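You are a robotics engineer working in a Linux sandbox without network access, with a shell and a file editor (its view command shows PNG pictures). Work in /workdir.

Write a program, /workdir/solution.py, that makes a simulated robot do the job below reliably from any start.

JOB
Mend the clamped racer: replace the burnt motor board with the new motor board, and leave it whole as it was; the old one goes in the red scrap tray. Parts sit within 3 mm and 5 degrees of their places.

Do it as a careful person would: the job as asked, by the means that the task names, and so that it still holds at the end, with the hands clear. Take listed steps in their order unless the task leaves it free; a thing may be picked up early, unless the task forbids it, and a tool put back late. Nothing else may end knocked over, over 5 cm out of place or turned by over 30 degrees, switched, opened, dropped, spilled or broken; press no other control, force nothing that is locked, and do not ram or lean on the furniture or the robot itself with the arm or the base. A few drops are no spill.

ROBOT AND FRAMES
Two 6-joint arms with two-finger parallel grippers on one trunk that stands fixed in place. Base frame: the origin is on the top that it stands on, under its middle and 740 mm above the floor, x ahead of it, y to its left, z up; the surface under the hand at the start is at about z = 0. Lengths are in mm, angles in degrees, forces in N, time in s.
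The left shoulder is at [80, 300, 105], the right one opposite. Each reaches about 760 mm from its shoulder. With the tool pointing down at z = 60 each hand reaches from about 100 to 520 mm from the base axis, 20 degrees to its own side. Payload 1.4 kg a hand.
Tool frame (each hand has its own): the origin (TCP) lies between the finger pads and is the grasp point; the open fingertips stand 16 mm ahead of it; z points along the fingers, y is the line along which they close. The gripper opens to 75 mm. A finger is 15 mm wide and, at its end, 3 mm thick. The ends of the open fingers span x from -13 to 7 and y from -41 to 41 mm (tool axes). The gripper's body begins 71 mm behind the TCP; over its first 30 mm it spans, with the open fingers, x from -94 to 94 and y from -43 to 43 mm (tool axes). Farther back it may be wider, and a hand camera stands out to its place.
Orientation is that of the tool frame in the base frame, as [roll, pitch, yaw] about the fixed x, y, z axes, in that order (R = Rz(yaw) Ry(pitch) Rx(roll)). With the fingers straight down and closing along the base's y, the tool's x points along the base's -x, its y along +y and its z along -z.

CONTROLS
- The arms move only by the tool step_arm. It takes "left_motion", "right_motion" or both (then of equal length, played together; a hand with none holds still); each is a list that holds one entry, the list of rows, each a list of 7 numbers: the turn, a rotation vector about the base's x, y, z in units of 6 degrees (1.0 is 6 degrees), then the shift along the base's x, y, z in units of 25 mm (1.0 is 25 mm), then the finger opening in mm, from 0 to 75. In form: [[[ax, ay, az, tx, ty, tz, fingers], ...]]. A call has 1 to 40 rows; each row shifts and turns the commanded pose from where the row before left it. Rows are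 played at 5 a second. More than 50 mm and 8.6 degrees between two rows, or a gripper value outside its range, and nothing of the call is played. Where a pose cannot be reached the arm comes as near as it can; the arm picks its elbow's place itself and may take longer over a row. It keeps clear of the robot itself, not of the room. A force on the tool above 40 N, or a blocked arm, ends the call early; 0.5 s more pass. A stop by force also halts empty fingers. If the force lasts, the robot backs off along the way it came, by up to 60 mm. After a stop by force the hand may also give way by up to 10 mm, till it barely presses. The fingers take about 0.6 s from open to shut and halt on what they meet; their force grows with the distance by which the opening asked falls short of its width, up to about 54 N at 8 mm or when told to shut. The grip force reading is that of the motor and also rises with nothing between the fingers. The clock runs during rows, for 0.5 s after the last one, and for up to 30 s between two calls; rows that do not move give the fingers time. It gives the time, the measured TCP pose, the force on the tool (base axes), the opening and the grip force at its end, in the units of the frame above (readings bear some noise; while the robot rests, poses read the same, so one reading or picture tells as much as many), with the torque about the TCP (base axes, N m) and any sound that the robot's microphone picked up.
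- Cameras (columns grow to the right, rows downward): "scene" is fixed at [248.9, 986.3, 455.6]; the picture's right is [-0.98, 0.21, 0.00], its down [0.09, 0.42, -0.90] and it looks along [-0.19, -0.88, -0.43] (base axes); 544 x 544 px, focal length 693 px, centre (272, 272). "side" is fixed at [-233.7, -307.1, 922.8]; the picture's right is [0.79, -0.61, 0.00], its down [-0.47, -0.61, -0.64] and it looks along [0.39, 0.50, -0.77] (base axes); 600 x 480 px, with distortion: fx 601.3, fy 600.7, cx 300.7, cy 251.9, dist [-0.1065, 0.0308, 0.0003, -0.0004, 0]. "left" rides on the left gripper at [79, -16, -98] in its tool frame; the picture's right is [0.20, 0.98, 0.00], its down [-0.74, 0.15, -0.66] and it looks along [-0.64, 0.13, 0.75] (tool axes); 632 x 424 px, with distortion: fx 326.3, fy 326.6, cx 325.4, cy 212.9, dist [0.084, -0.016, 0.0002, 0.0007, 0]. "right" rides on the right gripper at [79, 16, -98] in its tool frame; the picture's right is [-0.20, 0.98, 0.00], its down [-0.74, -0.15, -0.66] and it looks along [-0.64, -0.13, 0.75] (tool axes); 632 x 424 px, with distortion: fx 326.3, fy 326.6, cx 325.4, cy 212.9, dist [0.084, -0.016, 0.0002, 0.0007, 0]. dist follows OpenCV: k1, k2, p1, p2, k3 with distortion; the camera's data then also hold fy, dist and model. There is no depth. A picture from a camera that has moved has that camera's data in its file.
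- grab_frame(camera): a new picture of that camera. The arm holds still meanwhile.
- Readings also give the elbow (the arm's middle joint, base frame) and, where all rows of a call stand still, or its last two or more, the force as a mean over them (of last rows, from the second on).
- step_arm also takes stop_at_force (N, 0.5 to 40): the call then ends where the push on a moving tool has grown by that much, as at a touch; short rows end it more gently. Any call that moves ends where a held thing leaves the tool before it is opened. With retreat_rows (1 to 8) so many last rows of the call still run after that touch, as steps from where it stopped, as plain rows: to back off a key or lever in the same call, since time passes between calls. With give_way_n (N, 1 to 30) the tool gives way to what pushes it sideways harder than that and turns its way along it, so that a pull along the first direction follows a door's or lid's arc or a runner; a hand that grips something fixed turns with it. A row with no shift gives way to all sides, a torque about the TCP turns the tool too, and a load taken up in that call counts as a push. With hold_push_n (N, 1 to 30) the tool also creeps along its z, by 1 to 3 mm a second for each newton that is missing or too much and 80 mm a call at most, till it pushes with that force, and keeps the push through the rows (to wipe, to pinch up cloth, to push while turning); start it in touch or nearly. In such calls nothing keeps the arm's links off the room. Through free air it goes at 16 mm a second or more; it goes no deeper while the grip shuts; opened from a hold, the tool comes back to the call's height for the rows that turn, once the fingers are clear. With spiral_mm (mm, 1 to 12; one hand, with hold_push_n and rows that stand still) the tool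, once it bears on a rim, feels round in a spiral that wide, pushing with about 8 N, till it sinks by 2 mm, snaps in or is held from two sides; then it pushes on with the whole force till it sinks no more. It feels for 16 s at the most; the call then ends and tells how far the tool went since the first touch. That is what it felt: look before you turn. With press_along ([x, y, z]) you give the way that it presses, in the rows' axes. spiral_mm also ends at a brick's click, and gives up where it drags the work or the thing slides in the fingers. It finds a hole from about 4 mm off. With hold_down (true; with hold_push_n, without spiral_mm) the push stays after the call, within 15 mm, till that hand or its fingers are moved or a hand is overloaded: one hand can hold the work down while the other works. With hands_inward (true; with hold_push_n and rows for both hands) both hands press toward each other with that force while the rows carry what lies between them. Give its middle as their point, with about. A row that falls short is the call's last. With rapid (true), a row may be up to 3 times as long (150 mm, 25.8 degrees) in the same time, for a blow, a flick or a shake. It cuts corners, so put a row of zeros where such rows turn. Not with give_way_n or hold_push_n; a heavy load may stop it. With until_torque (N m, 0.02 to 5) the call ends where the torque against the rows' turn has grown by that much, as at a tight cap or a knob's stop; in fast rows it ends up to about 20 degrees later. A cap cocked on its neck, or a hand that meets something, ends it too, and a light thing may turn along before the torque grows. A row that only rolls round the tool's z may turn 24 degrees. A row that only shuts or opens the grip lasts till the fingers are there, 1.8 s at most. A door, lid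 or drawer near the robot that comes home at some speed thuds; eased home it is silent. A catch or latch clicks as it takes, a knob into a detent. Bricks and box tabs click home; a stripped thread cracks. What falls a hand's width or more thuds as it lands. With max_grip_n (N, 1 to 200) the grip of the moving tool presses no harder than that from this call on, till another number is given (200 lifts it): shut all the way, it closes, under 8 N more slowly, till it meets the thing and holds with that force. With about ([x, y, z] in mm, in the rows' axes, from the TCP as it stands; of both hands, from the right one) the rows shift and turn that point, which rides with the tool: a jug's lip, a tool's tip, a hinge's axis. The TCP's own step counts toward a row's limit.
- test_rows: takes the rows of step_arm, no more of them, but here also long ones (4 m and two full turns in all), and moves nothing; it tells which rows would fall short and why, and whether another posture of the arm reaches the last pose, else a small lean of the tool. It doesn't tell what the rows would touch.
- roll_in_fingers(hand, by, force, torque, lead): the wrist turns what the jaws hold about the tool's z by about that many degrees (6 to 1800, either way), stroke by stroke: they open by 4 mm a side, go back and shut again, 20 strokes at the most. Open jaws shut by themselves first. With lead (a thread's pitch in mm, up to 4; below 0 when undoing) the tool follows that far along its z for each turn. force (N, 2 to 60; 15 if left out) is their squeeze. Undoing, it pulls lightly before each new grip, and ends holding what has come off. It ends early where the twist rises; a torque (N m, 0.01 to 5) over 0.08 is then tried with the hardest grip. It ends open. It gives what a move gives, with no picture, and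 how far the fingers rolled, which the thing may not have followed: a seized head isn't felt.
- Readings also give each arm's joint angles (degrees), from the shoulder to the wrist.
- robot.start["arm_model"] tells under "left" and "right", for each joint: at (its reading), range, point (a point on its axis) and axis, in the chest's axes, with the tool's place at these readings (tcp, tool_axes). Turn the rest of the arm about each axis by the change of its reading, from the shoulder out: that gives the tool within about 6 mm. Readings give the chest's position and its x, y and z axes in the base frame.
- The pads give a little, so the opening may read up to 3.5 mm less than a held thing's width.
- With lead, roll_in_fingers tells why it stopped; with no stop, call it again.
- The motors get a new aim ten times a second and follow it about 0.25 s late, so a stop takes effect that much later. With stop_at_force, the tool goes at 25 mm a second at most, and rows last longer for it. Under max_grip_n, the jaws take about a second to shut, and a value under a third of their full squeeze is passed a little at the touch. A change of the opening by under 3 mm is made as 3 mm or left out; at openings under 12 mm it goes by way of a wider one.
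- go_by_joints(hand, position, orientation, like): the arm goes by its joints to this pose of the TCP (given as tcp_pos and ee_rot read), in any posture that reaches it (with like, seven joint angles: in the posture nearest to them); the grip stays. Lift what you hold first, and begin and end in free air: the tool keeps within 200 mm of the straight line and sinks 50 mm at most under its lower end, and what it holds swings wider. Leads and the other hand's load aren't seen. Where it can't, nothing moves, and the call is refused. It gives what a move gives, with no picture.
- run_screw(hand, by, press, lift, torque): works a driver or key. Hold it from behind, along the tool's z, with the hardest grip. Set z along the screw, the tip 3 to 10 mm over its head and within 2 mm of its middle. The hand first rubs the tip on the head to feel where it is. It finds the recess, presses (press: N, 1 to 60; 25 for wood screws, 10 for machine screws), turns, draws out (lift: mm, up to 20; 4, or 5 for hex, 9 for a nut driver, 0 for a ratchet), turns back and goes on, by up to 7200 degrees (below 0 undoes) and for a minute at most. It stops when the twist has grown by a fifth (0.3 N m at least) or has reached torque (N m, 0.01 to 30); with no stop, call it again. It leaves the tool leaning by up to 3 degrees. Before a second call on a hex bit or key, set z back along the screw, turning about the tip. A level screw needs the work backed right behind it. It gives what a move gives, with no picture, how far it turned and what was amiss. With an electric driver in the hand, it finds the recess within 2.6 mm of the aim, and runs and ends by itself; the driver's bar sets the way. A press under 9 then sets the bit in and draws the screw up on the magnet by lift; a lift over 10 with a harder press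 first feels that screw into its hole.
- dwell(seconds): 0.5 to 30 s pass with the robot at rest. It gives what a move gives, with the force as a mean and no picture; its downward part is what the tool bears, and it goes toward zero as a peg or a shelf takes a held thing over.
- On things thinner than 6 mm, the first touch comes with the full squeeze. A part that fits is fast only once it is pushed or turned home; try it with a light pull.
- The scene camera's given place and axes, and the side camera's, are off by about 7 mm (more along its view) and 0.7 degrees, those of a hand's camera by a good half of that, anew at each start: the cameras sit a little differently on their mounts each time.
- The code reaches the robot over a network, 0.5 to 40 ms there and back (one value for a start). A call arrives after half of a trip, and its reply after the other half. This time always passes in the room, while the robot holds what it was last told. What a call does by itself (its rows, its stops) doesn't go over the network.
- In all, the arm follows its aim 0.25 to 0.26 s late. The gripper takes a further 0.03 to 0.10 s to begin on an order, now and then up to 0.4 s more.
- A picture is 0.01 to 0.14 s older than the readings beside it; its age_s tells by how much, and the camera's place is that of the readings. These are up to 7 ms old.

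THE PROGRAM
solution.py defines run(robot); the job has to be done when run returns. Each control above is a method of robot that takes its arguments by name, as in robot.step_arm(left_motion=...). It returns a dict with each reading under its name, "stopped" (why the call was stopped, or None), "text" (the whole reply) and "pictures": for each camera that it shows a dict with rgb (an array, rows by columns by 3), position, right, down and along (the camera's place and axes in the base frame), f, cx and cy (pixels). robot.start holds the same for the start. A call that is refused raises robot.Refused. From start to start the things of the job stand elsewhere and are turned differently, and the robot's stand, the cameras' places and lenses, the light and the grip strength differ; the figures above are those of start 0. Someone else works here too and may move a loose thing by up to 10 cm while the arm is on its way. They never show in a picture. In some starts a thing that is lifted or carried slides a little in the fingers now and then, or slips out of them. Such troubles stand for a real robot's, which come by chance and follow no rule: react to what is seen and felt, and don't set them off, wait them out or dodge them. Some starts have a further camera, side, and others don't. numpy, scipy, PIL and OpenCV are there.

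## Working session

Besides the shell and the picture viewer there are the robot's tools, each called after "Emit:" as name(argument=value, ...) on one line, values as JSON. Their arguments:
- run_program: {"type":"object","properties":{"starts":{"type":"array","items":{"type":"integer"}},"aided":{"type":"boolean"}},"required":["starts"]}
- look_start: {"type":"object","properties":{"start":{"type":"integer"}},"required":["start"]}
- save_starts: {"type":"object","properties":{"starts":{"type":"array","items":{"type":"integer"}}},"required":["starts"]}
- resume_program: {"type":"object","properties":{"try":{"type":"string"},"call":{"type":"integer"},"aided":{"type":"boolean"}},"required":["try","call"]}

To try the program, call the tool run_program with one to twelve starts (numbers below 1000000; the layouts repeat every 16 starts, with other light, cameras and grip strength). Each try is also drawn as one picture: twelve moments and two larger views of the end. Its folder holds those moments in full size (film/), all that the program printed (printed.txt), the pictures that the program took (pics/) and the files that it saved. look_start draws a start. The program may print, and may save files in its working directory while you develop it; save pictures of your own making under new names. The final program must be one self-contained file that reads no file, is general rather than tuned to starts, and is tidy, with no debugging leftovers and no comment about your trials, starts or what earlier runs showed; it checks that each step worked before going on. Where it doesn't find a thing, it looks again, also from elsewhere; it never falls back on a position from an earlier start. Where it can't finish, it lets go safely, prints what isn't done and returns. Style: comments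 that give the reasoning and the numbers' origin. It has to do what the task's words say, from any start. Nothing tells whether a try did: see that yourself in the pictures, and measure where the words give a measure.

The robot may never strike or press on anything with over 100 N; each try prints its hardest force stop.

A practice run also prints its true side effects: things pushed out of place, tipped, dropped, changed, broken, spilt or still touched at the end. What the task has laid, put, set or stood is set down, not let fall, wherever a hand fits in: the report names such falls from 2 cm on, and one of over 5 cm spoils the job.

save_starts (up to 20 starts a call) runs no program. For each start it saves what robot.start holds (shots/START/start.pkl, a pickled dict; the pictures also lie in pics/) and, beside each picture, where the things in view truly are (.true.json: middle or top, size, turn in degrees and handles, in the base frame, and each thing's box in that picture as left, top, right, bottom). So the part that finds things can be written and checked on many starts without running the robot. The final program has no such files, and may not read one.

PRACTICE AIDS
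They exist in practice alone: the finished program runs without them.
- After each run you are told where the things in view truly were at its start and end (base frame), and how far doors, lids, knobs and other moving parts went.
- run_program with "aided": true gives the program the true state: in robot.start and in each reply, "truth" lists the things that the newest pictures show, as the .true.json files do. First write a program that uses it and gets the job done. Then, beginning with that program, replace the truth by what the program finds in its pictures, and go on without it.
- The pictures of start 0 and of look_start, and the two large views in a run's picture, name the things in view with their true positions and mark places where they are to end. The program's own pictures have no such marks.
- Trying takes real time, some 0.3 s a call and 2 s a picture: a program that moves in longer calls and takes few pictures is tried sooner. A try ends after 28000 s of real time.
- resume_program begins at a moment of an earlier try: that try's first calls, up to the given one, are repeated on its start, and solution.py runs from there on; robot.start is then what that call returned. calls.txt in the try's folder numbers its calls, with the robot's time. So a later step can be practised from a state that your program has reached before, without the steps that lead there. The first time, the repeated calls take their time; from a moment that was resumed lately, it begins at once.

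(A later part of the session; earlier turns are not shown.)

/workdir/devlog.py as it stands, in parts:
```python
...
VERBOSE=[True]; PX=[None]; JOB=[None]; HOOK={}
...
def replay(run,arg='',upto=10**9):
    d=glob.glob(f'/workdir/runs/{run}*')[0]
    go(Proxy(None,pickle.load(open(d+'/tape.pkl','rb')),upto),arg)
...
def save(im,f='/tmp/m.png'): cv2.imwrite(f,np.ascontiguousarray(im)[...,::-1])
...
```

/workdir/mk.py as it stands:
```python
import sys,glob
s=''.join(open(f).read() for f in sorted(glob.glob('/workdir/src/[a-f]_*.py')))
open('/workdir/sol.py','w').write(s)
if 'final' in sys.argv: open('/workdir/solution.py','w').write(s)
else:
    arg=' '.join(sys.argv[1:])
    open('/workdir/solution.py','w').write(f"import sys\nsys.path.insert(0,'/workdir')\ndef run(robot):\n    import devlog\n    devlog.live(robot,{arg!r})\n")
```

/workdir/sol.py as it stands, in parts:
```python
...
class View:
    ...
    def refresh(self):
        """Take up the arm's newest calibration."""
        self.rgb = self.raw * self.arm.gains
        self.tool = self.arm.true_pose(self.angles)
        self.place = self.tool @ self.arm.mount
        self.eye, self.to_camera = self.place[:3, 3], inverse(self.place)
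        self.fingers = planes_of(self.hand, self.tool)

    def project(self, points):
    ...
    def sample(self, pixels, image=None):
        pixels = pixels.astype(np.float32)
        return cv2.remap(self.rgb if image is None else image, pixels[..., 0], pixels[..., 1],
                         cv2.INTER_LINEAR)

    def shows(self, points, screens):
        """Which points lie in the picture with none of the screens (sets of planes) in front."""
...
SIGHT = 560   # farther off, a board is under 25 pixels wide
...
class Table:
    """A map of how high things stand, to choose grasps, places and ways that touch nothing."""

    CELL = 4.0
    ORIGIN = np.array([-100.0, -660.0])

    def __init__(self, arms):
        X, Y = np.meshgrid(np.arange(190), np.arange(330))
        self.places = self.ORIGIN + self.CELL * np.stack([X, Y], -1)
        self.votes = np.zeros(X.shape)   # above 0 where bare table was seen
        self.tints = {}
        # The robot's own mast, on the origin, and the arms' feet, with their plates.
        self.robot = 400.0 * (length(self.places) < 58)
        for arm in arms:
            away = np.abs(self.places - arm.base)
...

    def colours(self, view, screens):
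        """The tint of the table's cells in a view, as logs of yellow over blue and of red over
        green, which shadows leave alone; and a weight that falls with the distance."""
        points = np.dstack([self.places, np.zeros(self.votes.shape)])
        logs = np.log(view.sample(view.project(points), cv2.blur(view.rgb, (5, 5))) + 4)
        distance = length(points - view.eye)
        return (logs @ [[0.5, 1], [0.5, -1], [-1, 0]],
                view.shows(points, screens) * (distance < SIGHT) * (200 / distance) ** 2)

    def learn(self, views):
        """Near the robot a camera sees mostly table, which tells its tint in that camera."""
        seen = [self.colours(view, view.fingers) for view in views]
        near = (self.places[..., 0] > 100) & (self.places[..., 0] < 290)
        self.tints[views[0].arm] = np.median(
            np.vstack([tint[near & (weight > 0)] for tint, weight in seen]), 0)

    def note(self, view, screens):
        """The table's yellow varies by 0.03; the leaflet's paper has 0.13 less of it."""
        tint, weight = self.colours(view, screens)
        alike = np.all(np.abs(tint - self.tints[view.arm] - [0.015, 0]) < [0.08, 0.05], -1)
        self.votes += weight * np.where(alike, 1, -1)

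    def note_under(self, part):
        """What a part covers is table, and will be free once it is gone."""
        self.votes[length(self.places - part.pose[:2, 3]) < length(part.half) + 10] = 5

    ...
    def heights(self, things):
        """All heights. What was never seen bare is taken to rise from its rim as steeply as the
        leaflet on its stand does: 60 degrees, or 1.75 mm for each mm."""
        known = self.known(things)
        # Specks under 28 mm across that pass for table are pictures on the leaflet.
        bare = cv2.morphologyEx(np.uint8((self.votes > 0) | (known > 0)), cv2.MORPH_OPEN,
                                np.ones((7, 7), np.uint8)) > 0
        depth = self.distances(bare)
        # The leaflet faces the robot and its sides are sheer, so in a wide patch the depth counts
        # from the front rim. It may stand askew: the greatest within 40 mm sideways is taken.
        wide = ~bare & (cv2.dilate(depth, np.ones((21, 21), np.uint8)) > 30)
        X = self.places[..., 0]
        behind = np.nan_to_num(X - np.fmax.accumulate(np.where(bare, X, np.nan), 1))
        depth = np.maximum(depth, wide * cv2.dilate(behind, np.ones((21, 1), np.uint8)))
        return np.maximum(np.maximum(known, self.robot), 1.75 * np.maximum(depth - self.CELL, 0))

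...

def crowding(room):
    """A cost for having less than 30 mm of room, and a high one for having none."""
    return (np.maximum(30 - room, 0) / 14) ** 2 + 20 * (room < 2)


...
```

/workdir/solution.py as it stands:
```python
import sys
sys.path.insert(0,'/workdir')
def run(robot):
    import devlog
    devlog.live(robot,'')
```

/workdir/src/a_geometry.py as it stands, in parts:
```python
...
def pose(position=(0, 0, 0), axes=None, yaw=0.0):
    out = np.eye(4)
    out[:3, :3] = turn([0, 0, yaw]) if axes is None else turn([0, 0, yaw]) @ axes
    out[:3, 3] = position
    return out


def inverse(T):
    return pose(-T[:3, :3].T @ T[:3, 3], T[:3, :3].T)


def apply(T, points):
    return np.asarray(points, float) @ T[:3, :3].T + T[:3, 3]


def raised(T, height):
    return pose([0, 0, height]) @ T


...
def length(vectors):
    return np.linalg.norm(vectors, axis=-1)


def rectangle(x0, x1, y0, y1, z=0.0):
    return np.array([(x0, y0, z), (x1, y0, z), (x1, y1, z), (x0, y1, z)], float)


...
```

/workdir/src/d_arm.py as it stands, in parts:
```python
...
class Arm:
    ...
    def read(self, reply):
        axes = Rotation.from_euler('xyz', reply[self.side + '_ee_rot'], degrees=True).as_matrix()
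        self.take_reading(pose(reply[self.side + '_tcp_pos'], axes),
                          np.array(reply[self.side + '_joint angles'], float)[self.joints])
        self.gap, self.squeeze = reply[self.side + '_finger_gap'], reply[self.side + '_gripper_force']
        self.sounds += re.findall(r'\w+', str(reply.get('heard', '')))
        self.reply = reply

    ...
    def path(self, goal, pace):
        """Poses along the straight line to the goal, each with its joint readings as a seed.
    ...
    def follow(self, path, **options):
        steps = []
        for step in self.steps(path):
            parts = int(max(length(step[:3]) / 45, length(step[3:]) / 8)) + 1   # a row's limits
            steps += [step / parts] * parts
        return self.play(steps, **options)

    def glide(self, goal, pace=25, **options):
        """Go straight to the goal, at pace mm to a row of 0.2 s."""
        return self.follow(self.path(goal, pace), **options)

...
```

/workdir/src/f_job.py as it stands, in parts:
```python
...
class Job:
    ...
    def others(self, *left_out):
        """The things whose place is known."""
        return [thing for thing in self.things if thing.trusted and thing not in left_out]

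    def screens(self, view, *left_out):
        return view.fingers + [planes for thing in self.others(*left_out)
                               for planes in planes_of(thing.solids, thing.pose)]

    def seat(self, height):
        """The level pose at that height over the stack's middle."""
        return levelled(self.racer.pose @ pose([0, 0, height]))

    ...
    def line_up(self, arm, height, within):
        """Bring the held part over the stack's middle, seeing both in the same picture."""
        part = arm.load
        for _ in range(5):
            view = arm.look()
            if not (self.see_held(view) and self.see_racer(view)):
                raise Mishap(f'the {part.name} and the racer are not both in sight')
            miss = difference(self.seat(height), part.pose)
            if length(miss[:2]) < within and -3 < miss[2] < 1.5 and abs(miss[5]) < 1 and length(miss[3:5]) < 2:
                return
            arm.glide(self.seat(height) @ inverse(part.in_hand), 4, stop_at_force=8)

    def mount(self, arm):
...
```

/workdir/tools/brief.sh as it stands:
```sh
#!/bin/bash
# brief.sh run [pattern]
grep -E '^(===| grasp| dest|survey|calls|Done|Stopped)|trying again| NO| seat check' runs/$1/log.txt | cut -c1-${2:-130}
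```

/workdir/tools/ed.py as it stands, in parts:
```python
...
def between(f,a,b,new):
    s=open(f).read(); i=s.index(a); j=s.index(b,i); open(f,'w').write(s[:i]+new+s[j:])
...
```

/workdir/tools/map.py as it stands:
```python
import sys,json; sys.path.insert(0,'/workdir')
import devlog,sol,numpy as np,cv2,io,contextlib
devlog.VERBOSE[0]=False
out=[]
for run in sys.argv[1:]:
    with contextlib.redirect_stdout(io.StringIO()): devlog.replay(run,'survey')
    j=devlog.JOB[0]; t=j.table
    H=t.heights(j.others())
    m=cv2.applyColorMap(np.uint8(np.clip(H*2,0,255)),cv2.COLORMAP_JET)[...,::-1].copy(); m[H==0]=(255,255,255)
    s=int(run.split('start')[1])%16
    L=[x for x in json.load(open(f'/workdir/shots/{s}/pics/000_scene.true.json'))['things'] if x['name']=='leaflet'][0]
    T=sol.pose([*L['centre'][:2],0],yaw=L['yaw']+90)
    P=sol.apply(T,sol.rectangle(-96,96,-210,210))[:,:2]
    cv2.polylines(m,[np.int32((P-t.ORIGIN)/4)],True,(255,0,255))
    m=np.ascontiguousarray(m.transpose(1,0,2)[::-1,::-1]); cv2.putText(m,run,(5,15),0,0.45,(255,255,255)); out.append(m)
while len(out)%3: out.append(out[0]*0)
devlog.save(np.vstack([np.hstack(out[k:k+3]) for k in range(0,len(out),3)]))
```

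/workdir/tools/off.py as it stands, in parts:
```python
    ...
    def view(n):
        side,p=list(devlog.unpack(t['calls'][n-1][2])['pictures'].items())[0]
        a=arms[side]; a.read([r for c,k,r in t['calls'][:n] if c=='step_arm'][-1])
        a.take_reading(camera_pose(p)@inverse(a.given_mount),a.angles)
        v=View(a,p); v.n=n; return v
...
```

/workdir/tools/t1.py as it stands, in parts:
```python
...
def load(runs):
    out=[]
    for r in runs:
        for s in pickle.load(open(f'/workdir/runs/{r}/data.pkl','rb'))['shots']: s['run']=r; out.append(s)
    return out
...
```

```bash
cd /workdir; cat > tools/clean.sh <<'E'
#!/bin/bash
sed -E "s/ +\['head pan[^]]*\]'?\]?//; s/stopped in row ([0-9]+) \((left|right) hand\): the force on the tool changed by as.*/STOP\1/; s/\{'stop_at_force': ([0-9]+)\}/f\1/; s/ +/ /g" | cut -c1-${1:-170}
E
chmod +x tools/clean.sh; ls runs | grep 025; python tools/leaf.py 025_start31 025_start32 025_start35 025_start36 025_start38 025_start39 025_start4; for r in 36 38; do echo == $r; grep -B22 -A1 'above its seat' runs/025_start$r/log.txt | tools/clean.sh; done
```

```text
025_start31
025_start32
025_start33
025_start34
025_start35
025_start36
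025_start37
025_start38
025_start39
025_start40
025_start41
025_start42
025_start31 [(-10, 'hand', 90, 'l', [340, 24, 20], 13), (-10, 'hand', 91, 'l', [340, 24, 20], 13)]
025_start32 [(16, 'hand', 1, 'l', [298, 299, 134], 6), (28, 'hand', 97, 'l', [184, 28, 24], -42)]
025_start35 [(39, 'hand', 1, 'l', [385, 298, 121], 6), (44, 'hand', 42, 'l', [308, 234, 27], 0)]
025_start36 [(22, 'hand', 1, 'l', [374, 230, 136], 6), (28, 'hand', 153, 'l', [305, 240, 27], 0)]
025_start38 [(15, 'hand', 12, 'r', [383, -298, 126], -6), (17, 'hand', 173, 'l', [300, 237, 28], -16)]
025_start39 [(45, 'hand', 79, 'l', [247, 345, 28], -2), (50, 'hand', 80, 'l', [247, 345, 40], -2)]
025_start40 [(69, 'hand', 58, 'l', [345, 230, 20], 17), (69, 'hand', 155, 'l', [347, 231, 19], 17)]
025_start41 [(31, 'hand', 1, 'l', [383, 299, 118], 6), (44, 'hand', 45, 'l', [312, 234, 26], 2)]
025_start42 [(26, 'hand', 1, 'l', [382, 298, 119], 6), (29, 'hand', 58, 'l', [336, 317, 17], 45)]
== 36
- mount
 #120 t201.3 l n3 d[-0. -0. 35.3] p[302.8 345. 47. ] F[-0.7 -0.4 -1.5] gap 39.1/52.8 
 #121 t202.0 l n1 d[3.5 0.4 6.1] p[306.5 345.4 53.1] F[ 0. 0.6 -1.3] gap 39.1/53.1 
 #122 t206.6 l n20 d[-100.6 -279.8 54.8] p[206.3 66.4 111.8] F[-2.2 2.5 -2.8] gap 39.1/53.1 
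- line_up
 held#123 [-1.5 0.3 18.9] [-1.7 1. 0. ] [215.6 58.6 91.9] yaw 0.2 tilt 1.6 (0.98/152)
 racer#123 [214.4 56.5 -0.1] yaw 0.3 tilt 0.1 (0.95/492)
 #124 t208.6 l n6 d[ -1.4 -1.7 -21.2] f8 p[207.5 63.4 91. ] F[ 0.8 -1.4 0.8] gap 39.1/53.3 
 held#125 [-1.4 0.2 18.8] [-1.7 1. -0. ] [216.7 54.8 71.3] yaw 0.5 tilt 0.6 (0.98/152)
 racer#125 [213.6 55.2 0. ] yaw 0.3 tilt 0.3 (0.93/518)
 #126 t209.4 l n1 d[-2.9 0.9 -0.4] f8 p[204.7 65. 88.1] F[ 1.3 -0.6 0.6] gap 39.1/53.2 
 held#127 [-1.4 0.2 18.8] [-1.7 1. -0. ] [213.8 56.9 68.6] yaw 0.3 tilt 0.5 (0.98/152)
 racer#127 [213.4 55.5 0.2] yaw 0.3 tilt 0.4 (0.92/506)
 #128 t211.6 l n1 d[-0.1 -0.8 2.6] f8 p[204.2 64.5 89.7] F[ 0.2 0.5 -1.2] gap 39.1/52.9 
 held#129 [-1.4 0.2 18.8] [-1.7 1. -0. ] [213.3 56.1 70.1] yaw 0.3 tilt 0.2 (0.99/153)
 racer#129 [213.4 55.3 0.4] yaw 0.3 tilt 0.4 (0.93/507)
 #130 t214.1 l n7 d[ 0.3 -0.4 -27.6] f5 p[205.4 63.2 86.9] F[ 1.3 -2.3 2.5] gap 39.1/52.5 STOP4
 #131 t215.4 l n7 d[ -0.8 0.6 -24.7] f5 p[204.1 63.9 87. ] F[0.2 0. 0.4] gap 39.1/53.3 STOP3
 lower -> 12.9
 #132 t232.8 l n2 d[0. 0. 0.] {'hold_push_n': 6, 'spiral_mm': 4} p[204.3 62.9 87.1] F[ 1.4 -0.8 7.8] gap 39.1/52.3 ['the left tool went since the first touch: [-0.5, 0.0,
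 #133 t234.1 l n3 d[ 0. -0. 11.1] f20 p[200.8 67.1 87.5] F[-1.7 2. -0.1] gap 39.1/53.1 
 #134 t235.5 l n3 d[ 3.5 -4.2 10.7] f20 p[205.1 63.6 96.7] F[-0.4 1.6 -1.7] gap 39.1/53.1 
the flight controller stays 13 mm above its seat; trying again
 #135 t236.4 l n1 d[ 0. -0. 8.9] p[205.1 63.1 104.7] F[-0.7 1.5 -2. ] gap 39.1/52.1 
== 38
 #115 t201.7 l n20 d[-13.9 134.3 26.5] p[202. 54.4 111.8] F[ 0.8 -2.1 0.8] gap 41.0/54.6 
- line_up
 held#116 [ 0.1 0.1 17.2] [-0.7 -0.8 -0.2] [205.2 54.4 92.4] yaw -0.5 tilt 2.3 (0.92/221)
 racer#116 [207.2 57.5 0.4] yaw 0.3 tilt 0.1 (0.94/362)
 #117 t203.7 l n6 d[ 2.6 3.5 -21. ] f8 p[204.3 59.7 91.1] F[ 0.1 -1.3 0.4] gap 41.0/54.7 
 held#118 [-0. -0. 17.2] [-0.4 -1.1 -0.2] [207.3 59.3 71.5] yaw 0.9 tilt 0.5 (0.94/225)
 racer#118 [206.8 56.8 -0.2] yaw 0.2 tilt 0.3 (0.95/401)
 #119 t204.7 l n1 d[-0.1 -2.1 -0.7] f8 p[203.1 58.8 91.6] F[0. 0.1 1.1] gap 41.0/55.3 
 held#120 [ 0.1 -0. 17.1] [-0.5 -1.2 -0.1] [205.8 58.6 71.8] yaw 0.4 tilt 0.1 (0.93/224)
 racer#120 [206.8 56.8 -0.3] yaw 0.2 tilt 0.4 (0.95/414)
 #121 t205.6 l n1 d[ 1.3 -1.4 -1.1] f8 p[203.6 58.5 91.5] F[-1.7 0.6 -0.9] gap 41.0/55.0 
 held#122 [ 0. 0. 17.1] [-0.5 -1.1 -0.1] [206.5 58.2 71.7] yaw 0.1 tilt 0.1 (0.93/223)
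 racer#122 [207.1 56.8 -0.3] yaw 0.2 tilt 0.3 (0.95/410)
 #123 t206.6 l n1 d[ 0.8 -1.1 -1. ] f8 p[204. 57.9 90.7] F[-0.8 0.7 -1.5] gap 41.0/55.0 
 held#124 [ 0.1 -0. 17.1] [-0.4 -1. -0.1] [206.7 57.3 71. ] yaw 0.1 tilt 0.2 (0.93/224)
 racer#124 [206.8 56.6 -0.2] yaw 0.2 tilt 0.3 (0.95/407)
 #125 t208.1 l n10 d[ 0.4 -0.7 -39.1] f5 p[205.5 55.7 87.4] F[ 0. 0.7 -0.4] gap 41.0/54.8 STOP4
 #126 t209.3 l n10 d[ -1. 1.2 -36. ] f5 p[204.8 56.1 87.3] F[-0.5 0.4 0.3] gap 41.0/54.9 STOP3
 lower -> 23.9
 #127 t226.6 l n2 d[0. 0. 0.] {'hold_push_n': 6, 'spiral_mm': 4} p[206.3 54.7 86.6] F[0.8 1.9 8.1] gap 41.0/55.0 ['the left tool went since the first touch: [1.3, 0.8, 0.
 #128 t227.8 l n3 d[-0. 0.1 12. ] f20 p[204.6 56.8 87.5] F[-0.9 0.3 -0.5] gap 41.0/54.7 
 #129 t228.9 l n3 d[ 1.7 -2. 11.1] f20 p[206.2 54.6 95. ] F[ 0.8 -0.3 -1.4] gap 41.0/55.3 
the new motor board stays 23 mm above its seat; trying again
 #130 t229.8 l n2 d[-0.1 0.1 12.5] p[206.7 53.7 106.8] F[ 1.4 -0.5 -1.3] gap 41.0/54.9 
```

```bash
cd /workdir; cat > tools/mounts.py <<'E'
import sys,glob,re,pickle,numpy as np
np.set_printoptions(precision=1,suppress=True)
num=lambda s:np.array(s.split(),float)
for a in sys.argv[1:]:
  for d in sorted(glob.glob(f'/workdir/runs/{a}*')):
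    try: L=open(d+'/log.txt').read()
    except: continue
    for m in re.finditer(r'^- mount\n(.*?)^(- let_go|[^\n]*trying again)',L,re.S|re.M):
        part=re.findall(r'=== bring (\w+)',L[:m.start()])[-1]
        b=m.group(1); i=b.rfind(' racer#')
        if i<0: continue
        h=re.findall(r'held#\d+ \[.*?\] \[.*?\]\s+\[(.*?)\] yaw (\S+) tilt (\S+)',b[:i])[-1]; r=re.match(r' racer#\d+ \[(.*?)\] yaw (\S+)',b[i:])
        if not r: continue
        p0=num(re.findall(r' p\[(.*?)\]',b[:i])[-1]); ps=[num(x) for x in re.findall(r' p\[(.*?)\]',b[i:])]
        miss=num(h[0])[:2]-num(r.group(1))[:2]
        print(d[-11:].replace('_start',':'),part[:3],'n',b.count('held#'),'miss',miss,'yaw %.1f'%(float(h[1])-float(r.group(2))),'at touch',miss+(ps[0]-p0)[:2],re.findall(r'lower -> (\S+)',b[i:]),'SPIRAL' if 'spiral' in b else '', 'FAIL' if 'again' in m.group(2) else '')
E
python tools/mounts.py 024 025 | grep -v can; python - <<'E'
import pickle,glob
for d in sorted(glob.glob('/workdir/runs/02[45]*/tape.pkl')):
    for n,(c,k,r) in enumerate(pickle.load(open(d,'rb'))['calls']):
        if 'spiral_mm' in k: print(d[14:25],n+1,[l[38:330] for l in r['text'].split('\n') if 'first touch' in l or 'spiral' in l])
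E
```

```text
024:17 new n 3 miss [-0.2  0.5] yaw 0.3 at touch [-0.6  0.2] ['1.0']  
024:17 fli n 3 miss [0.5 0.1] yaw 0.3 at touch [-0.2  0.7] ['1.2']  
024:18 new n 3 miss [0.7 0.7] yaw -0.1 at touch [-0.5  0.8] ['1.3']  
024:18 fli n 3 miss [1.  1.9] yaw 0.1 at touch [0.2 1.5] ['0.7']  
024:22 new n 2 miss [-0.1  0.3] yaw 0.3 at touch [-0.9 -0.1] ['0.9']  
024:22 fli n 3 miss [1.3 1.2] yaw 0.3 at touch [0.4 2.8] ['14.2'] SPIRAL 
024:23 new n 5 miss [2.2 0.3] yaw 0.1 at touch [2.2 0.5] ['23.5'] SPIRAL 
024:23 fli n 5 miss [-0.4  1.1] yaw -0.3 at touch [0.9 0.7] ['0.9']  
024:24 new n 3 miss [0.  1.2] yaw 0.5 at touch [0.4 1. ] ['0.8']  
024:24 fli n 5 miss [1.8 2.8] yaw 0.4 at touch [2.3 0.3] ['13.6'] SPIRAL 
025:31 new n 5 miss [-0.4 -0.1] yaw 0.1 at touch [-0.4 -0.9] ['1.0']  
025:31 fli n 3 miss [ 0.9 -1.8] yaw -0.1 at touch [-0.1 -1.1] ['0.5']  
025:32 new n 5 miss [0.5 0.8] yaw 0.1 at touch [ 2.4 -0.7] ['23.0'] SPIRAL 
025:32 fli n 3 miss [0.1 0.7] yaw -0.2 at touch [0.1 0.9] ['0.1']  
025:35 new n 4 miss [1.1 0.2] yaw 0.0 at touch [ 0.  -0.1] ['0.9']  
025:35 fli n 5 miss [-1.3  1.2] yaw -0.2 at touch [-0.6  0.7] ['0.5']  
025:36 new n 5 miss [1.1 1.3] yaw 0.4 at touch [-0.4  1.3] ['0.4']  
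025:36 fli n 4 miss [-0.1  0.8] yaw 0.0 at touch [ 1.1 -0.5] ['12.9'] SPIRAL FAIL
025:36 fli n 3 miss [ 0.4 -0.1] yaw -0.2 at touch [-0.3  0.9] ['-0.2']  
025:38 new n 5 miss [-0.1  0.7] yaw -0.1 at touch [ 1.4 -1.5] ['23.9'] SPIRAL FAIL
025:38 new n 3 miss [-0.1  0.3] yaw 0.2 at touch [-0.3 -0.1] ['0.5']  
025:38 fli n 5 miss [0.1 1.2] yaw 0.1 at touch [1. 0.] ['1.5']  
025:39 new n 3 miss [0.1 0.1] yaw 0.1 at touch [ 0.9 -0.8] ['23.5'] SPIRAL 
025:39 fli n 3 miss [0.2 0.6] yaw 0.0 at touch [-0.3 -0.1] ['0.6']  
025:40 new n 5 miss [0.  0.8] yaw 0.2 at touch [ 2.2 -1.4] ['24.3'] SPIRAL FAIL
025:40 new n 3 miss [-0.1 -0.2] yaw 0.0 at touch [ 1.2 -1.4] ['0.3']  
025:40 fli n 3 miss [ 0.5 -0.4] yaw 0.0 at touch [-0.7  0.4] ['1.4']  
025:41 new n 3 miss [0.5 0.4] yaw 0.1 at touch [ 1.4 -0.9] ['23.5', '2.0'] SPIRAL 
025:41 fli n 5 miss [0.7 1.1] yaw 0.0 at touch [ 1.7 -2. ] ['13.6'] SPIRAL FAIL
025:41 fli n 5 miss [-0.8  1.3] yaw -0.3 at touch [-0.2  1.4] ['0.8']  
025:42 new n 3 miss [0.  0.4] yaw 0.3 at touch [-0.3 -0.2] ['1.8']  
025:42 fli n 3 miss [0.6 0.5] yaw -0.1 at touch [0.5 1.6] ['1.0']  
024_start22 271 ['ch: [-0.2, -2.0, -12.1]']
024_start23 253 ['ch: [0.4, 0.4, 0.1]']
024_start24 206 ['ch: [-0.2, 0.2, 0.0]']
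024_start24 239 ['ch: [-1.1, 0.0, 0.3]']
025_start32 124 ['ch: [0.2, 0.5, 0.7]']
025_start36 132 ['ch: [-0.5, 0.0, 0.6]']
025_start38 127 ['ch: [1.3, 0.8, 0.2]']
025_start39 101 ['ch: [0.2, 0.4, 0.9]']
025_start40 134 ['ch: [0.5, 0.5, 0.7]']
025_start41 123 ['ch: [-1.2, 2.1, -21.4]']
025_start41 151 ['ch: [-0.6, -2.5, -0.9]']
```

```bash
cd /workdir; for r in 025_start32 025_start39 025_start41 025_start40; do echo == $r; grep -B4 -A3 'spiral' runs/$r/log.txt | tools/clean.sh 130; done; python - <<'E'
import pickle
t=pickle.load(open('/workdir/runs/025_start32/tape.pkl','rb'))
r=t['calls'][123][2]; print(r['text'][:1500]); print([k for k in r])
E
```

```text
== 025_start32
 racer#121 [211.1 160.9 -0.6] yaw -0.5 tilt 0.4 (0.94/407)
 #122 t197.8 l n10 d[ -0.2 -0.5 -38.3] f5 p[205.4 159.6 85. ] F[-0.2 -0.1 0.8] gap 41.0/54.2 STOP4
 #123 t198.9 l n9 d[ -1.9 0.7 -35. ] f5 p[203.9 160.2 84.9] F[-0.5 0.3 0.1] gap 41.0/54.5 STOP3
 lower -> 23.0
 #124 t217.5 l n2 d[0. 0. 0.] {'hold_push_n': 6, 'spiral_mm': 4} p[203.7 160. 62.7] F[-1.9 0.8 7.1] gap 41.0/54.2 ['the left tool 
- let_go
 #125 t218.8 l n3 d[0. 0. 0.] p[208.9 158.8 57.5] F[-0.4 0.3 2.9] gap 59.9/0.0 
 #126 t220.3 l n5 d[-0.1 0.1 56.9] p[208.3 160.2 107.1] F[-0.5 -0.1 -1.4] gap 60.0/0.0 
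== 025_start39
 racer#98 [272.8 61.6 -0.5] yaw 1.2 tilt 0.1 (0.95/433)
 #99 t164.9 l n11 d[ -0.3 -0. -40.2] f5 p[258.6 66.8 87.6] F[ 0.8 -1.9 0.8] gap 41.0/57.2 STOP4
 #100 t165.9 l n9 d[ -0.9 0.9 -35.2] f5 p[258.6 66.9 87.6] F[ 0.5 0.1 -0.1] gap 41.0/57.0 STOP2
 lower -> 23.5
 #101 t184.8 l n2 d[0. 0. 0.] {'hold_push_n': 6, 'spiral_mm': 4} p[258.9 68.3 65.3] F[-0.6 -2.1 8.2] gap 41.0/57.4 ['the left tool
- let_go
 #102 t186.1 l n3 d[0. 0. 0.] p[263.9 70. 57.3] F[-0.9 -0.6 2.2] gap 59.8/0.1 
 #103 t187.7 l n5 d[ 0.3 -0.2 56.9] p[262.8 72.8 102.9] F[-0.6 0.2 -2.6] gap 59.8/0.1 
== 025_start41
 racer#120 [207.2 58.3 -0.8] yaw 0.3 tilt 0.5 (0.94/393)
 #121 t211.1 l n10 d[ -0.2 -0.1 -38.3] f5 p[209.5 57.8 88.8] F[-0.4 0. 0.2] gap 41.0/54.6 STOP3
 #122 t212.2 l n9 d[ -1.4 1.4 -35.5] f5 p[209.2 57.9 88.7] F[0.3 0. 0.2] gap 41.0/54.7 STOP3
 lower -> 23.5
 #123 t230.2 l n2 d[0. 0. 0.] {'hold_push_n': 6, 'spiral_mm': 4} p[207.5 58.9 67.3] F[ 0.2 -0.4 0.2] gap 41.0/54.9 stopped in row 
 #124 t231.7 l n5 d[ 0.6 0.2 -17. ] f8 p[206.5 58.7 66.7] F[-0.5 0. 0.1] gap 41.0/55.4 STOP5
 #125 t233.3 l n5 d[ 1.6 0.4 -16.4] f8 p[206.4 58.9 67.2] F[-0.5 0.4 -0.2] gap 41.0/54.6 STOP5
 lower -> 2.0
--
 racer#148 [206.6 56.8 0.2] yaw 0.1 tilt 0.8 (0.89/483)
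 #149 t268.3 l n8 d[ -0.2 -0.5 -29.6] f5 p[204.2 55.9 88. ] F[-0.2 0.1 -0.7] gap 39.0/54.9 STOP5
 #150 t269.7 l n7 d[ -1.2 2.6 -25.7] f5 p[203. 57.2 87.8] F[-0.3 2.3 -1.8] gap 39.0/55.2 STOP3
 lower -> 13.6
 #151 t287.2 l n2 d[0. 0. 0.] {'hold_push_n': 6, 'spiral_mm': 4} p[205.1 55.5 86.5] F[-2.6 -3.3 4.1] gap 39.0/55.1 ['the left tool
 #152 t288.6 l n3 d[-0. 0.1 12.5] f20 p[209.3 65.7 87.5] F[ 0.1 1.5 -0.6] gap 39.0/54.9 
 #153 t290.1 l n4 d[ -4.2 -10.1 11.5] f20 p[206.1 64.4 93.1] F[ 0. 0.6 -1.2] gap 39.0/55.0 
the flight controller stays 12 mm above its seat; trying again
== 025_start40
 racer#131 [258.3 62.6 -0.2] yaw 0.8 tilt 0.4 (0.94/400)
 #132 t212.9 l n10 d[ 0.1 -0.5 -38.3] f5 p[255.8 57.8 85.6] F[-0.6 0.7 -0.6] gap 40.9/54.1 STOP4
 #133 t214.2 l n9 d[ -1.9 1.7 -35.5] f5 p[254.1 59.9 86.3] F[-1.6 0.4 0.1] gap 40.9/54.0 STOP4
 lower -> 24.3
 #134 t231.6 l n2 d[0. 0. 0.] {'hold_push_n': 6, 'spiral_mm': 4} p[257.9 57.8 85.1] F[-1.3 1. 8.3] gap 40.9/53.9 ['the left tool w
 #135 t232.7 l n3 d[ 0. -0. 12.2] f20 p[259.1 58.2 85.3] F[-2.1 1.9 -0.1] gap 40.9/53.5 
 #136 t233.9 l n3 d[-1.2 -0.4 12. ] f20 p[259.5 59.4 93.2] F[-1.5 0.8 -0.9] gap 40.9/54.4 
the new motor board stays 23 mm above its seat; trying again
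time_s: 217.5
left_tcp_pos: [203.7, 160.0, 62.7]
left_ee_rot: [-179.7, -4.7, -177.6]
left_wrist_force: [-1.9, 0.8, 7.1]
left_mean force: [-0.1, 0.79, 6.51]
left_moment: [0.07, -0.22, 0.05]
left_finger_gap: 41.0
left_gripper_force: 54.2
left_joint angles: [34.2, -3.1, 0.0, 123.0, 63.8, 87.0, 36.5]
left_elbow: [64.9, 296.9, 368.8]
right_tcp_pos: [223.5, -324.0, 129.7]
right_ee_rot: [-179.1, 0.2, 179.4]
right_wrist_force: [-0.1, 0.1, -0.2]
right_mean force: [-0.02, 0.05, -0.02]
right_moment: [-0.01, -0.02, 0.02]
right_finger_gap: 75.0
right_gripper_force: 0.1
right_joint angles: [-6.1, -14.0, 0.0, 115.7, 78.0, 90.8, -5.5]
right_elbow: [16.1, -295.0, 360.8]
left joints allow a turn about the tool's z of: [170.0, -80.0]
the left tool went since the first touch: [0.2, 0.5, 0.7]
chest position: [-0.1, 0.1, 104.8]
chest axes: [[1.0, 0.0, 0.0001], [0.0, 1.0, 0.0], [-0.0001, 0.0, 1.0]]
['stopped', 'text', 'time_s', 'left_tcp_pos', 'left_ee_rot', 'left_wrist_force', 'left_mean force', 'left_moment', 'left_finger_gap', 'left_gripper_force', 'left_joint angles', 'left_elbow', 'right_tcp_pos', 'right_ee_rot', 'right_wrist_force', 'right_mean force', 'right_moment', 'right_finger_gap', 'right_gripper_force', 'right_joint angles', 'right_elbow', "left joints allow a turn about the tool's z of", 'the left tool went since the first touch', 'chest position', 'chest axes', 'pictures']
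```

```bash
cd /workdir; tools/brief.sh 025_start31; cat > /tmp/v.py <<'E'
import sys,json; sys.path.insert(0,'/workdir')
import devlog,sol,numpy as np,cv2,io,contextlib
devlog.VERBOSE[0]=False
V=[]; devlog.HOOK['look']=lambda s,r:V.append(r)
run=sys.argv[1]
with contextlib.redirect_stdout(io.StringIO()): devlog.replay(run,'',int(sys.argv[2]))
j=devlog.JOB[0]; t=j.table
H=t.heights(j.others())
m=cv2.applyColorMap(np.uint8(np.clip(H*2,0,255)),cv2.COLORMAP_JET)[...,::-1].copy(); m[H==0]=(255,255,255)
s=int(run.split('start')[1])%16
L=[x for x in json.load(open(f'/workdir/shots/{s}/pics/000_scene.true.json'))['things'] if x['name']=='leaflet'][0]
T=sol.pose([*L['centre'][:2],0],yaw=L['yaw']+90)
P=sol.apply(T,sol.rectangle(-96,96,-210,210))[:,:2]
cv2.polylines(m,[np.int32((P-t.ORIGIN)/4)],True,(255,0,255))
m=cv2.resize(np.ascontiguousarray(m.transpose(1,0,2)[::-1,::-1]),(632,364),interpolation=cv2.INTER_NEAREST)
k=[int(x) for x in sys.argv[3:]]
ims=[]
for i in k:
    v=V[i]; logs=np.log(cv2.blur(v.rgb,(5,5))+4)@[[0.5,1],[0.5,-1],[-1,0]]-t.tints[v.arm]-[0.015,0]
    ok=np.all(np.abs(logs)<[0.08,0.05],-1); im=v.rgb.copy(); im[ok]=im[ok]*[1,0.5,1]; ims.append(cv2.resize(np.clip(im,0,255).astype(np.uint8),(543,364)))
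devlog.save(cv2.resize(np.hstack([m]+ims),None,fx=0.8,fy=0.8,interpolation=cv2.INTER_AREA))
print(len(V),t.tints.values())
E
python /tmp/v.py 025_start31 86 2 4
```

```text
 racer#6 NO (0.27/16 0.20/10 0.12/8 0.09/4 0.64/52 0.99/95 0.96/270 0.98/131 0.97/378 0.05/8 0.06/9 0.05/8 0.07/10 0.07/10 0.05/8)
survey done: offsets [ 0.  -1.  -0.6 -2.1 -2.7  0.6] [-0.  -0.3  0.2  0.5  0.  -2.7] racer [ 252.3 -141.7    0. ] yaw -0.3 tilt 0.
=== bring canopy on the table
 grasp right 0 lean 0
 dest [ 252. -324.    0.] yaw -0.4 tilt 0.0
=== bring flight controller on the table
 grasp right 0 lean 0
 dest [ 332. -324.    0.] yaw -0.1 tilt 0.0
=== bring burnt motor board in the tray
 grasp right 0 lean 0
 dest [332.  12.   0.] yaw 15.0 tilt 0.0
 grasp left 0 lean 0
 dest [282.2 147.5   4. ] yaw -0.1 tilt 0.0
 dest [275.8 150.2   4. ] yaw -0.1 tilt 0.0
=== bring new motor board on the racer
 grasp right -90 lean 8
 dest [ 204. -436.    0.] yaw 15.0 tilt 0.0
 grasp right 0 lean 0
 dest on the racer
 seat check new motor board [-0.2 -0.5  0.2 -0.6  0.1 -0.4] True
=== bring flight controller on the racer
 grasp right 0 lean 0
 dest on the racer
 seat check flight controller [-0.6 -0.4  0.5 -0.4 -0.2 -0.1] True
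=== bring canopy on the racer
 grasp right 0 lean 0
the canopy lies otherwise than planned for; trying again
 grasp right 0 lean 0
 dest on the racer
 seat check canopy [ 0.9  0.3  0.5 -0.1 -0.7  0.7] True
Done: the new motor board is in the racer, the burnt one in the tray.
calls 215 pics 53 cpu 79.9 offsets [ 0.   0.5 -1.4 -4.3 -1.3  0.9] [-0.  -0.2  0.   0.5  0.1 -2.9]
23 dict_values([array([0.2, 0. ]), array([0.2, 0. ])])
```

View /tmp/m.png

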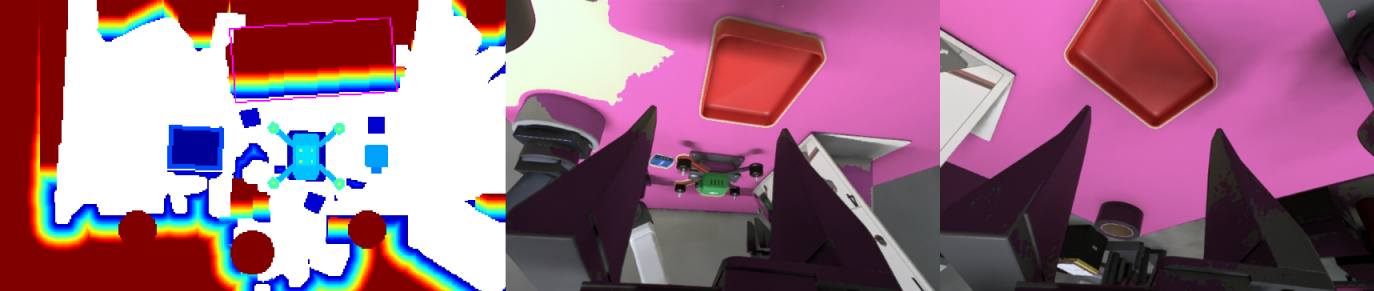

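```bash
cd /workdir; cat > /tmp/w.py <<'E'
import sys,json; sys.path.insert(0,'/workdir')
import devlog,sol,numpy as np,cv2,io,contextlib
devlog.VERBOSE[0]=False
V=[]; devlog.HOOK['look']=lambda s,r:V.append(r)
run=sys.argv[1]
with contextlib.redirect_stdout(io.StringIO()): devlog.replay(run,'',86)
j=devlog.JOB[0]; t=j.table
np.set_printoptions(precision=2)
for P in ([230,5],[130,30],[100,40]):
  print(P)
  for v in V:
    v.refresh(); p=np.array([[*P,0.]])
    if v.shows(p,j.screens(v))[0] and sol.length(p-v.eye)<560:
        px=v.project(p)[None]; raw=v.sample(px,cv2.blur(v.raw,(5,5)))[0,0]
        print('  ',v.n,v.arm.side[0],px[0,0].round(),int(sol.length(p-v.eye)[0]),raw.round(),np.log(raw*v.arm.gains+4)@[[0.5,1],[0.5,-1],[-1,0]]-t.tints[v.arm])
print(t.tints.values())
E
python /tmp/w.py 025_start31
```

```text
[230, 5]
   6 l [295. 189.] 402 [247. 225. 176.] [-0.   -0.01]
   8 l [417. 113.] 334 [219. 198. 155.] [0. 0.]
   17 r [327. 216.] 407 [238. 228. 187.] [-0.06 -0.03]
   19 r [218. 155.] 340 [238. 230. 189.] [-0.07 -0.03]
   25 r [517. 166.] 297 [255. 248. 204.] [-0.07 -0.04]
   27 r [321. 254.] 325 [242. 233. 191.] [-0.07 -0.03]
[130, 30]
   8 l [308.  93.] 314 [187. 169. 130.] [0.02 0.  ]
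   17 r [407. 215.] 430 [244. 238. 199.] [-0.09 -0.04]
   19 r [318. 179.] 352 [245. 239. 201.] [-0.1  -0.04]
   27 r [407. 284.] 372 [239. 233. 197.] [-0.1  -0.04]
[100, 40]
   6 l [174. 158.] 385 [255. 241. 191.] [-0.03 -0.04]
   8 l [273.  84.] 313 [212. 192. 150.] [-0.  0.]
   17 r [431. 216.] 444 [244. 239. 201.] [-0.1  -0.05]
   19 r [344. 187.] 363 [246. 241. 204.] [-0.1  -0.04]
   27 r [429. 293.] 392 [249. 244. 207.] [-0.1  -0.05]
dict_values([array([0.15, 0.03]), array([0.2 , 0.04])])
```

```bash
cd /workdir; python - <<'E'
from tools.ed import *
between(E,'    def colours(self','    def note_under','''    def colours(self, view, screens):
        """The table's cells in a view: their tint, as logs of yellow over blue and of red over
        green, which shadows leave alone; their brightness; a weight that falls with distance."""
        points = np.dstack([self.places, np.zeros(self.votes.shape)])
        rgb = view.sample(view.project(points), cv2.blur(view.rgb, (5, 5)))
        distance = length(points - view.eye)
        return (np.log(rgb + 4) @ [[0.5, 1], [0.5, -1], [-1, 0]], rgb[..., 1],
                view.shows(points, screens) * (distance < SIGHT) * (200 / distance) ** 2)

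    def learn(self, views):
        """Near the robot a camera sees mostly table, which tells its tint in that camera."""
        seen = [self.colours(view, view.fingers) for view in views]
        near = (self.places[..., 0] > 100) & (self.places[..., 0] < 290)
        self.tints[views[0].arm] = np.median(
            np.vstack([tint[near & (weight > 0)] for tint, _, weight in seen]), 0)

    def note(self, view, screens):
        """The table's yellow varies by 0.03; the leaflet's paper has 0.13 less of it. Glare
        bleaches the table as well, so what is nearly white does not count against it."""
        tint, brightness, weight = self.colours(view, screens)
        alike = np.all(np.abs(tint - self.tints[view.arm] - [0.015, 0]) < [0.08, 0.05], -1)
        self.votes += weight * np.where(alike, 1.0, -1.0 * (brightness < 225))

''')
sub(E,'''        depth = np.maximum(depth, wide * cv2.dilate(behind, np.ones((21, 1), np.uint8)))
''','''        sheer = wide * cv2.dilate(behind, np.ones((21, 1), np.uint8))
        # Its lowest 12 mm mirror the table's tint and are missed.
        depth = np.maximum(depth, cv2.dilate(sheer, np.ones((7, 7), np.uint8)))
''')
between(E,'def crowding(room):','NOTHING' if False else '    return (np.maximum(30 - room','''def crowding(room):
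    """A cost for having less than 30 mm of room, which soars under 10 mm."""
''')
sub(E,'+ 20 * (room < 2)','+ (np.maximum(10 - room, 0) / 2.5) ** 2')
sub(F,'''            arm.glide(self.seat(height) @ inverse(part.in_hand), 4, stop_at_force=8)
''','''            # Friction holds the hand some mm off to one side on the way up and to the other on
            # the way down, so each correction ends in a descent, as the fit itself will.
            goal = self.seat(height) @ inverse(part.in_hand)
            arm.follow([(raised(goal, z), arm.angles) for z in (8, 8, 4, 0)], stop_at_force=8)
''')
E
python mk.py; python tools/map.py 025_start31 025_start32 025_start35 025_start36 025_start38 025_start39 025_start40 025_start41 025_start42 024_start22 024_start23 023_start19
```

```text
(no output)
```

View /tmp/m.png

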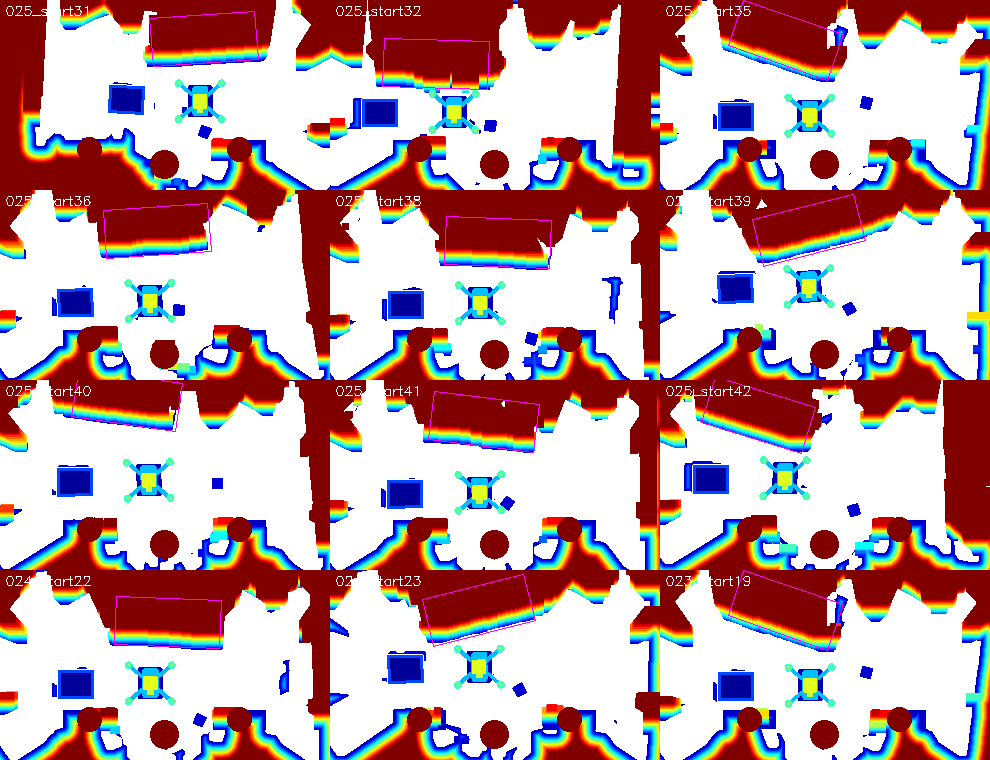

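```bash
cd /workdir; python - <<'E'
from tools.ed import *
sub(E,'''        wide = ~bare & (cv2.dilate(depth, np.ones((21, 21), np.uint8)) > 30)
        X = self.places[..., 0]
''','''        X = self.places[..., 0]
        wide = ~bare & (X > self.NEAR) & (cv2.dilate(depth, np.ones((21, 21), np.uint8)) > 30)
''')
sub(E,'''    ORIGIN = np.array([-100.0, -660.0])
''','''    ORIGIN = np.array([-100.0, -660.0])
    NEAR = 250   # tall things stand farther ahead, or the hands could not have started there
''')
E
python mk.py; grep -B8 -A14 'left the fingers' runs/025_start40/log.txt | tools/clean.sh 150; grep -B8 -A4 'otherwise' runs/025_start31/log.txt | tools/clean.sh 150; grep 'see.*canopy' runs/025_start31/log.txt | tools/clean.sh; cat runs/025_start33/printed.txt | tail -3; ls runs/025_start33
```

```text
 racer#63 [256.6 63. 0.5] yaw 0.5 tilt 0.5 (0.83/305)
 #64 t119.2 l n5 d[ -2. -0.4 -49.8] p[254.1 57.5 83.8] F[ 1.3 -0.5 0.9] gap 60.9/0.1 
 #65 t120.0 l n1 d[-1.8 1.2 -4.8] p[252.3 58.8 78. ] F[0.8 0. 0.2] gap 60.9/0.0 
 racer#66 [256.7 61.1 -0.5] yaw -0.0 tilt 0.8 (0.86/444)
 #67 t121.7 l n4 d[ 0.2 -1. -15.1] f8 p[252.2 57.9 63.7] F[ 0.3 0.1 -0.1] gap 60.9/0.2 
 lower -> 0.7
 #68 t123.0 l n3 d[0. 0. 0.] p[252.2 57.6 62.6] F[0. 1. 2.8] gap 40.9/53.6 
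 #69 t124.6 l n8 d[ 0.1 -0.1 36.6] f20 p[251.1 60. 82.1] F[-1.7 1.3 -1.2] gap 0.0/40.2 stopped in row 6 (left hand): the held thing left the tool; the
the burnt motor board left the fingers; trying again
 #70 t126.2 l n3 d[0. 0. 0.] p[251.3 59.8 81.8] F[ 1.1 -0.8 0.4] gap 59.8/0.1 
 #71 t127.3 l n3 d[ 0. -0. 23.7] p[250.2 61.4 100.5] F[-0.2 -0.6 -0.6] gap 59.8/0.1 
- find burnt motor board
 see#72 burnt motor board [257.2 63.6 44.9] yaw 0.8 tilt 2.2 (0.91/106)
 racer#72 [256.5 63.3 0.3] yaw 0.6 tilt 0.4 (0.94/379)
 seat check burnt motor board [0.6 0.1 0.6 0.4 1.9 0.2] True
 grasp left 0 lean 0
- pick burnt motor board
 #73 t128.8 l n1 d[ 3.2 -1.8 23.9] p[252.8 58.8 124.8] F[-2.2 1.8 -1.9] gap 59.8/0.1 
 racer#74 [257.5 62.9 1. ] yaw 0.8 tilt 0.4 (0.87/365)
 #75 t130.5 l n4 d[ 0.5 0.3 -45.4] p[254.3 58. 85.2] F[ 1.4 -1.2 1.2] gap 59.8/0.0 
 #76 t131.3 l n1 d[-1. 1. -5.6] p[253.2 58.7 82.2] F[-1.1 1. 0.1] gap 59.8/0.1 
 #77 t132.0 l n1 d[ 0.1 0.3 -2.6] p[253.8 59.4 78.6] F[ 0.3 0. -0.4] gap 59.8/0.0 
 racer#78 [258. 63.3 -0.4] yaw 0.8 tilt 0.5 (0.86/442)
 seat check flight controller [-0.6 -0.4 0.5 -0.4 -0.2 -0.1] True
=== bring canopy on the racer
 grasp right 0 lean 0
- pick canopy
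 #179 t269.6 r n14 d[ 3. -185.4 -21.3] p[ 253.6 -321.6 108.4] F[1.4 0.4 1.2] gap 72.0/0.1 
 see#180 canopy [ 251.9 -325.1 -1.1] yaw 0.2 tilt 0.4 (1.00/153)
 #181 t272.3 r n5 d[ 0.4 -1. -50.3] p[ 254.8 -323.3 59.6] F[-0.7 0.2 0.6] gap 72.0/0.0 
 see#182 canopy [ 223.8 -394.1 -0.8] yaw 0.2 tilt 0.8 (0.96/210)
the canopy lies otherwise than planned for; trying again
 #183 t274.8 r n5 d[ 0.1 -0. 45. ] p[ 253.4 -323. 98.9] F[-0.7 0.6 -0.8] gap 72.0/0.0 
 grasp right 0 lean 0
- pick canopy
 #185 t278.2 r n7 d[-27.4 -69.4 4.6] p[ 228.8 -392. 106.6] F[ 1.2 -0.9 0.4] gap 72.0/0.0 
 see#43 canopy [ 250.6 -324.6 -0.9] yaw 0.0 tilt 0.4 (1.00/158)
 see#180 canopy [ 251.9 -325.1 -1.1] yaw 0.2 tilt 0.4 (1.00/153)
 see#182 canopy [ 223.8 -394.1 -0.8] yaw 0.2 tilt 0.8 (0.96/210)
 see#186 canopy [ 223.4 -394.7 -0.6] yaw 0.6 tilt 0.4 (1.00/157)
 see#189 canopy [ 223.7 -394.7 -0.6] yaw 0.5 tilt 0.7 (1.00/189)
 see#207 canopy [ 253.2 -139.9 40.7] yaw 0.8 tilt 0.6 (0.14/9 0.99/158)
log.txt
pics
printed.txt
solution.py
```

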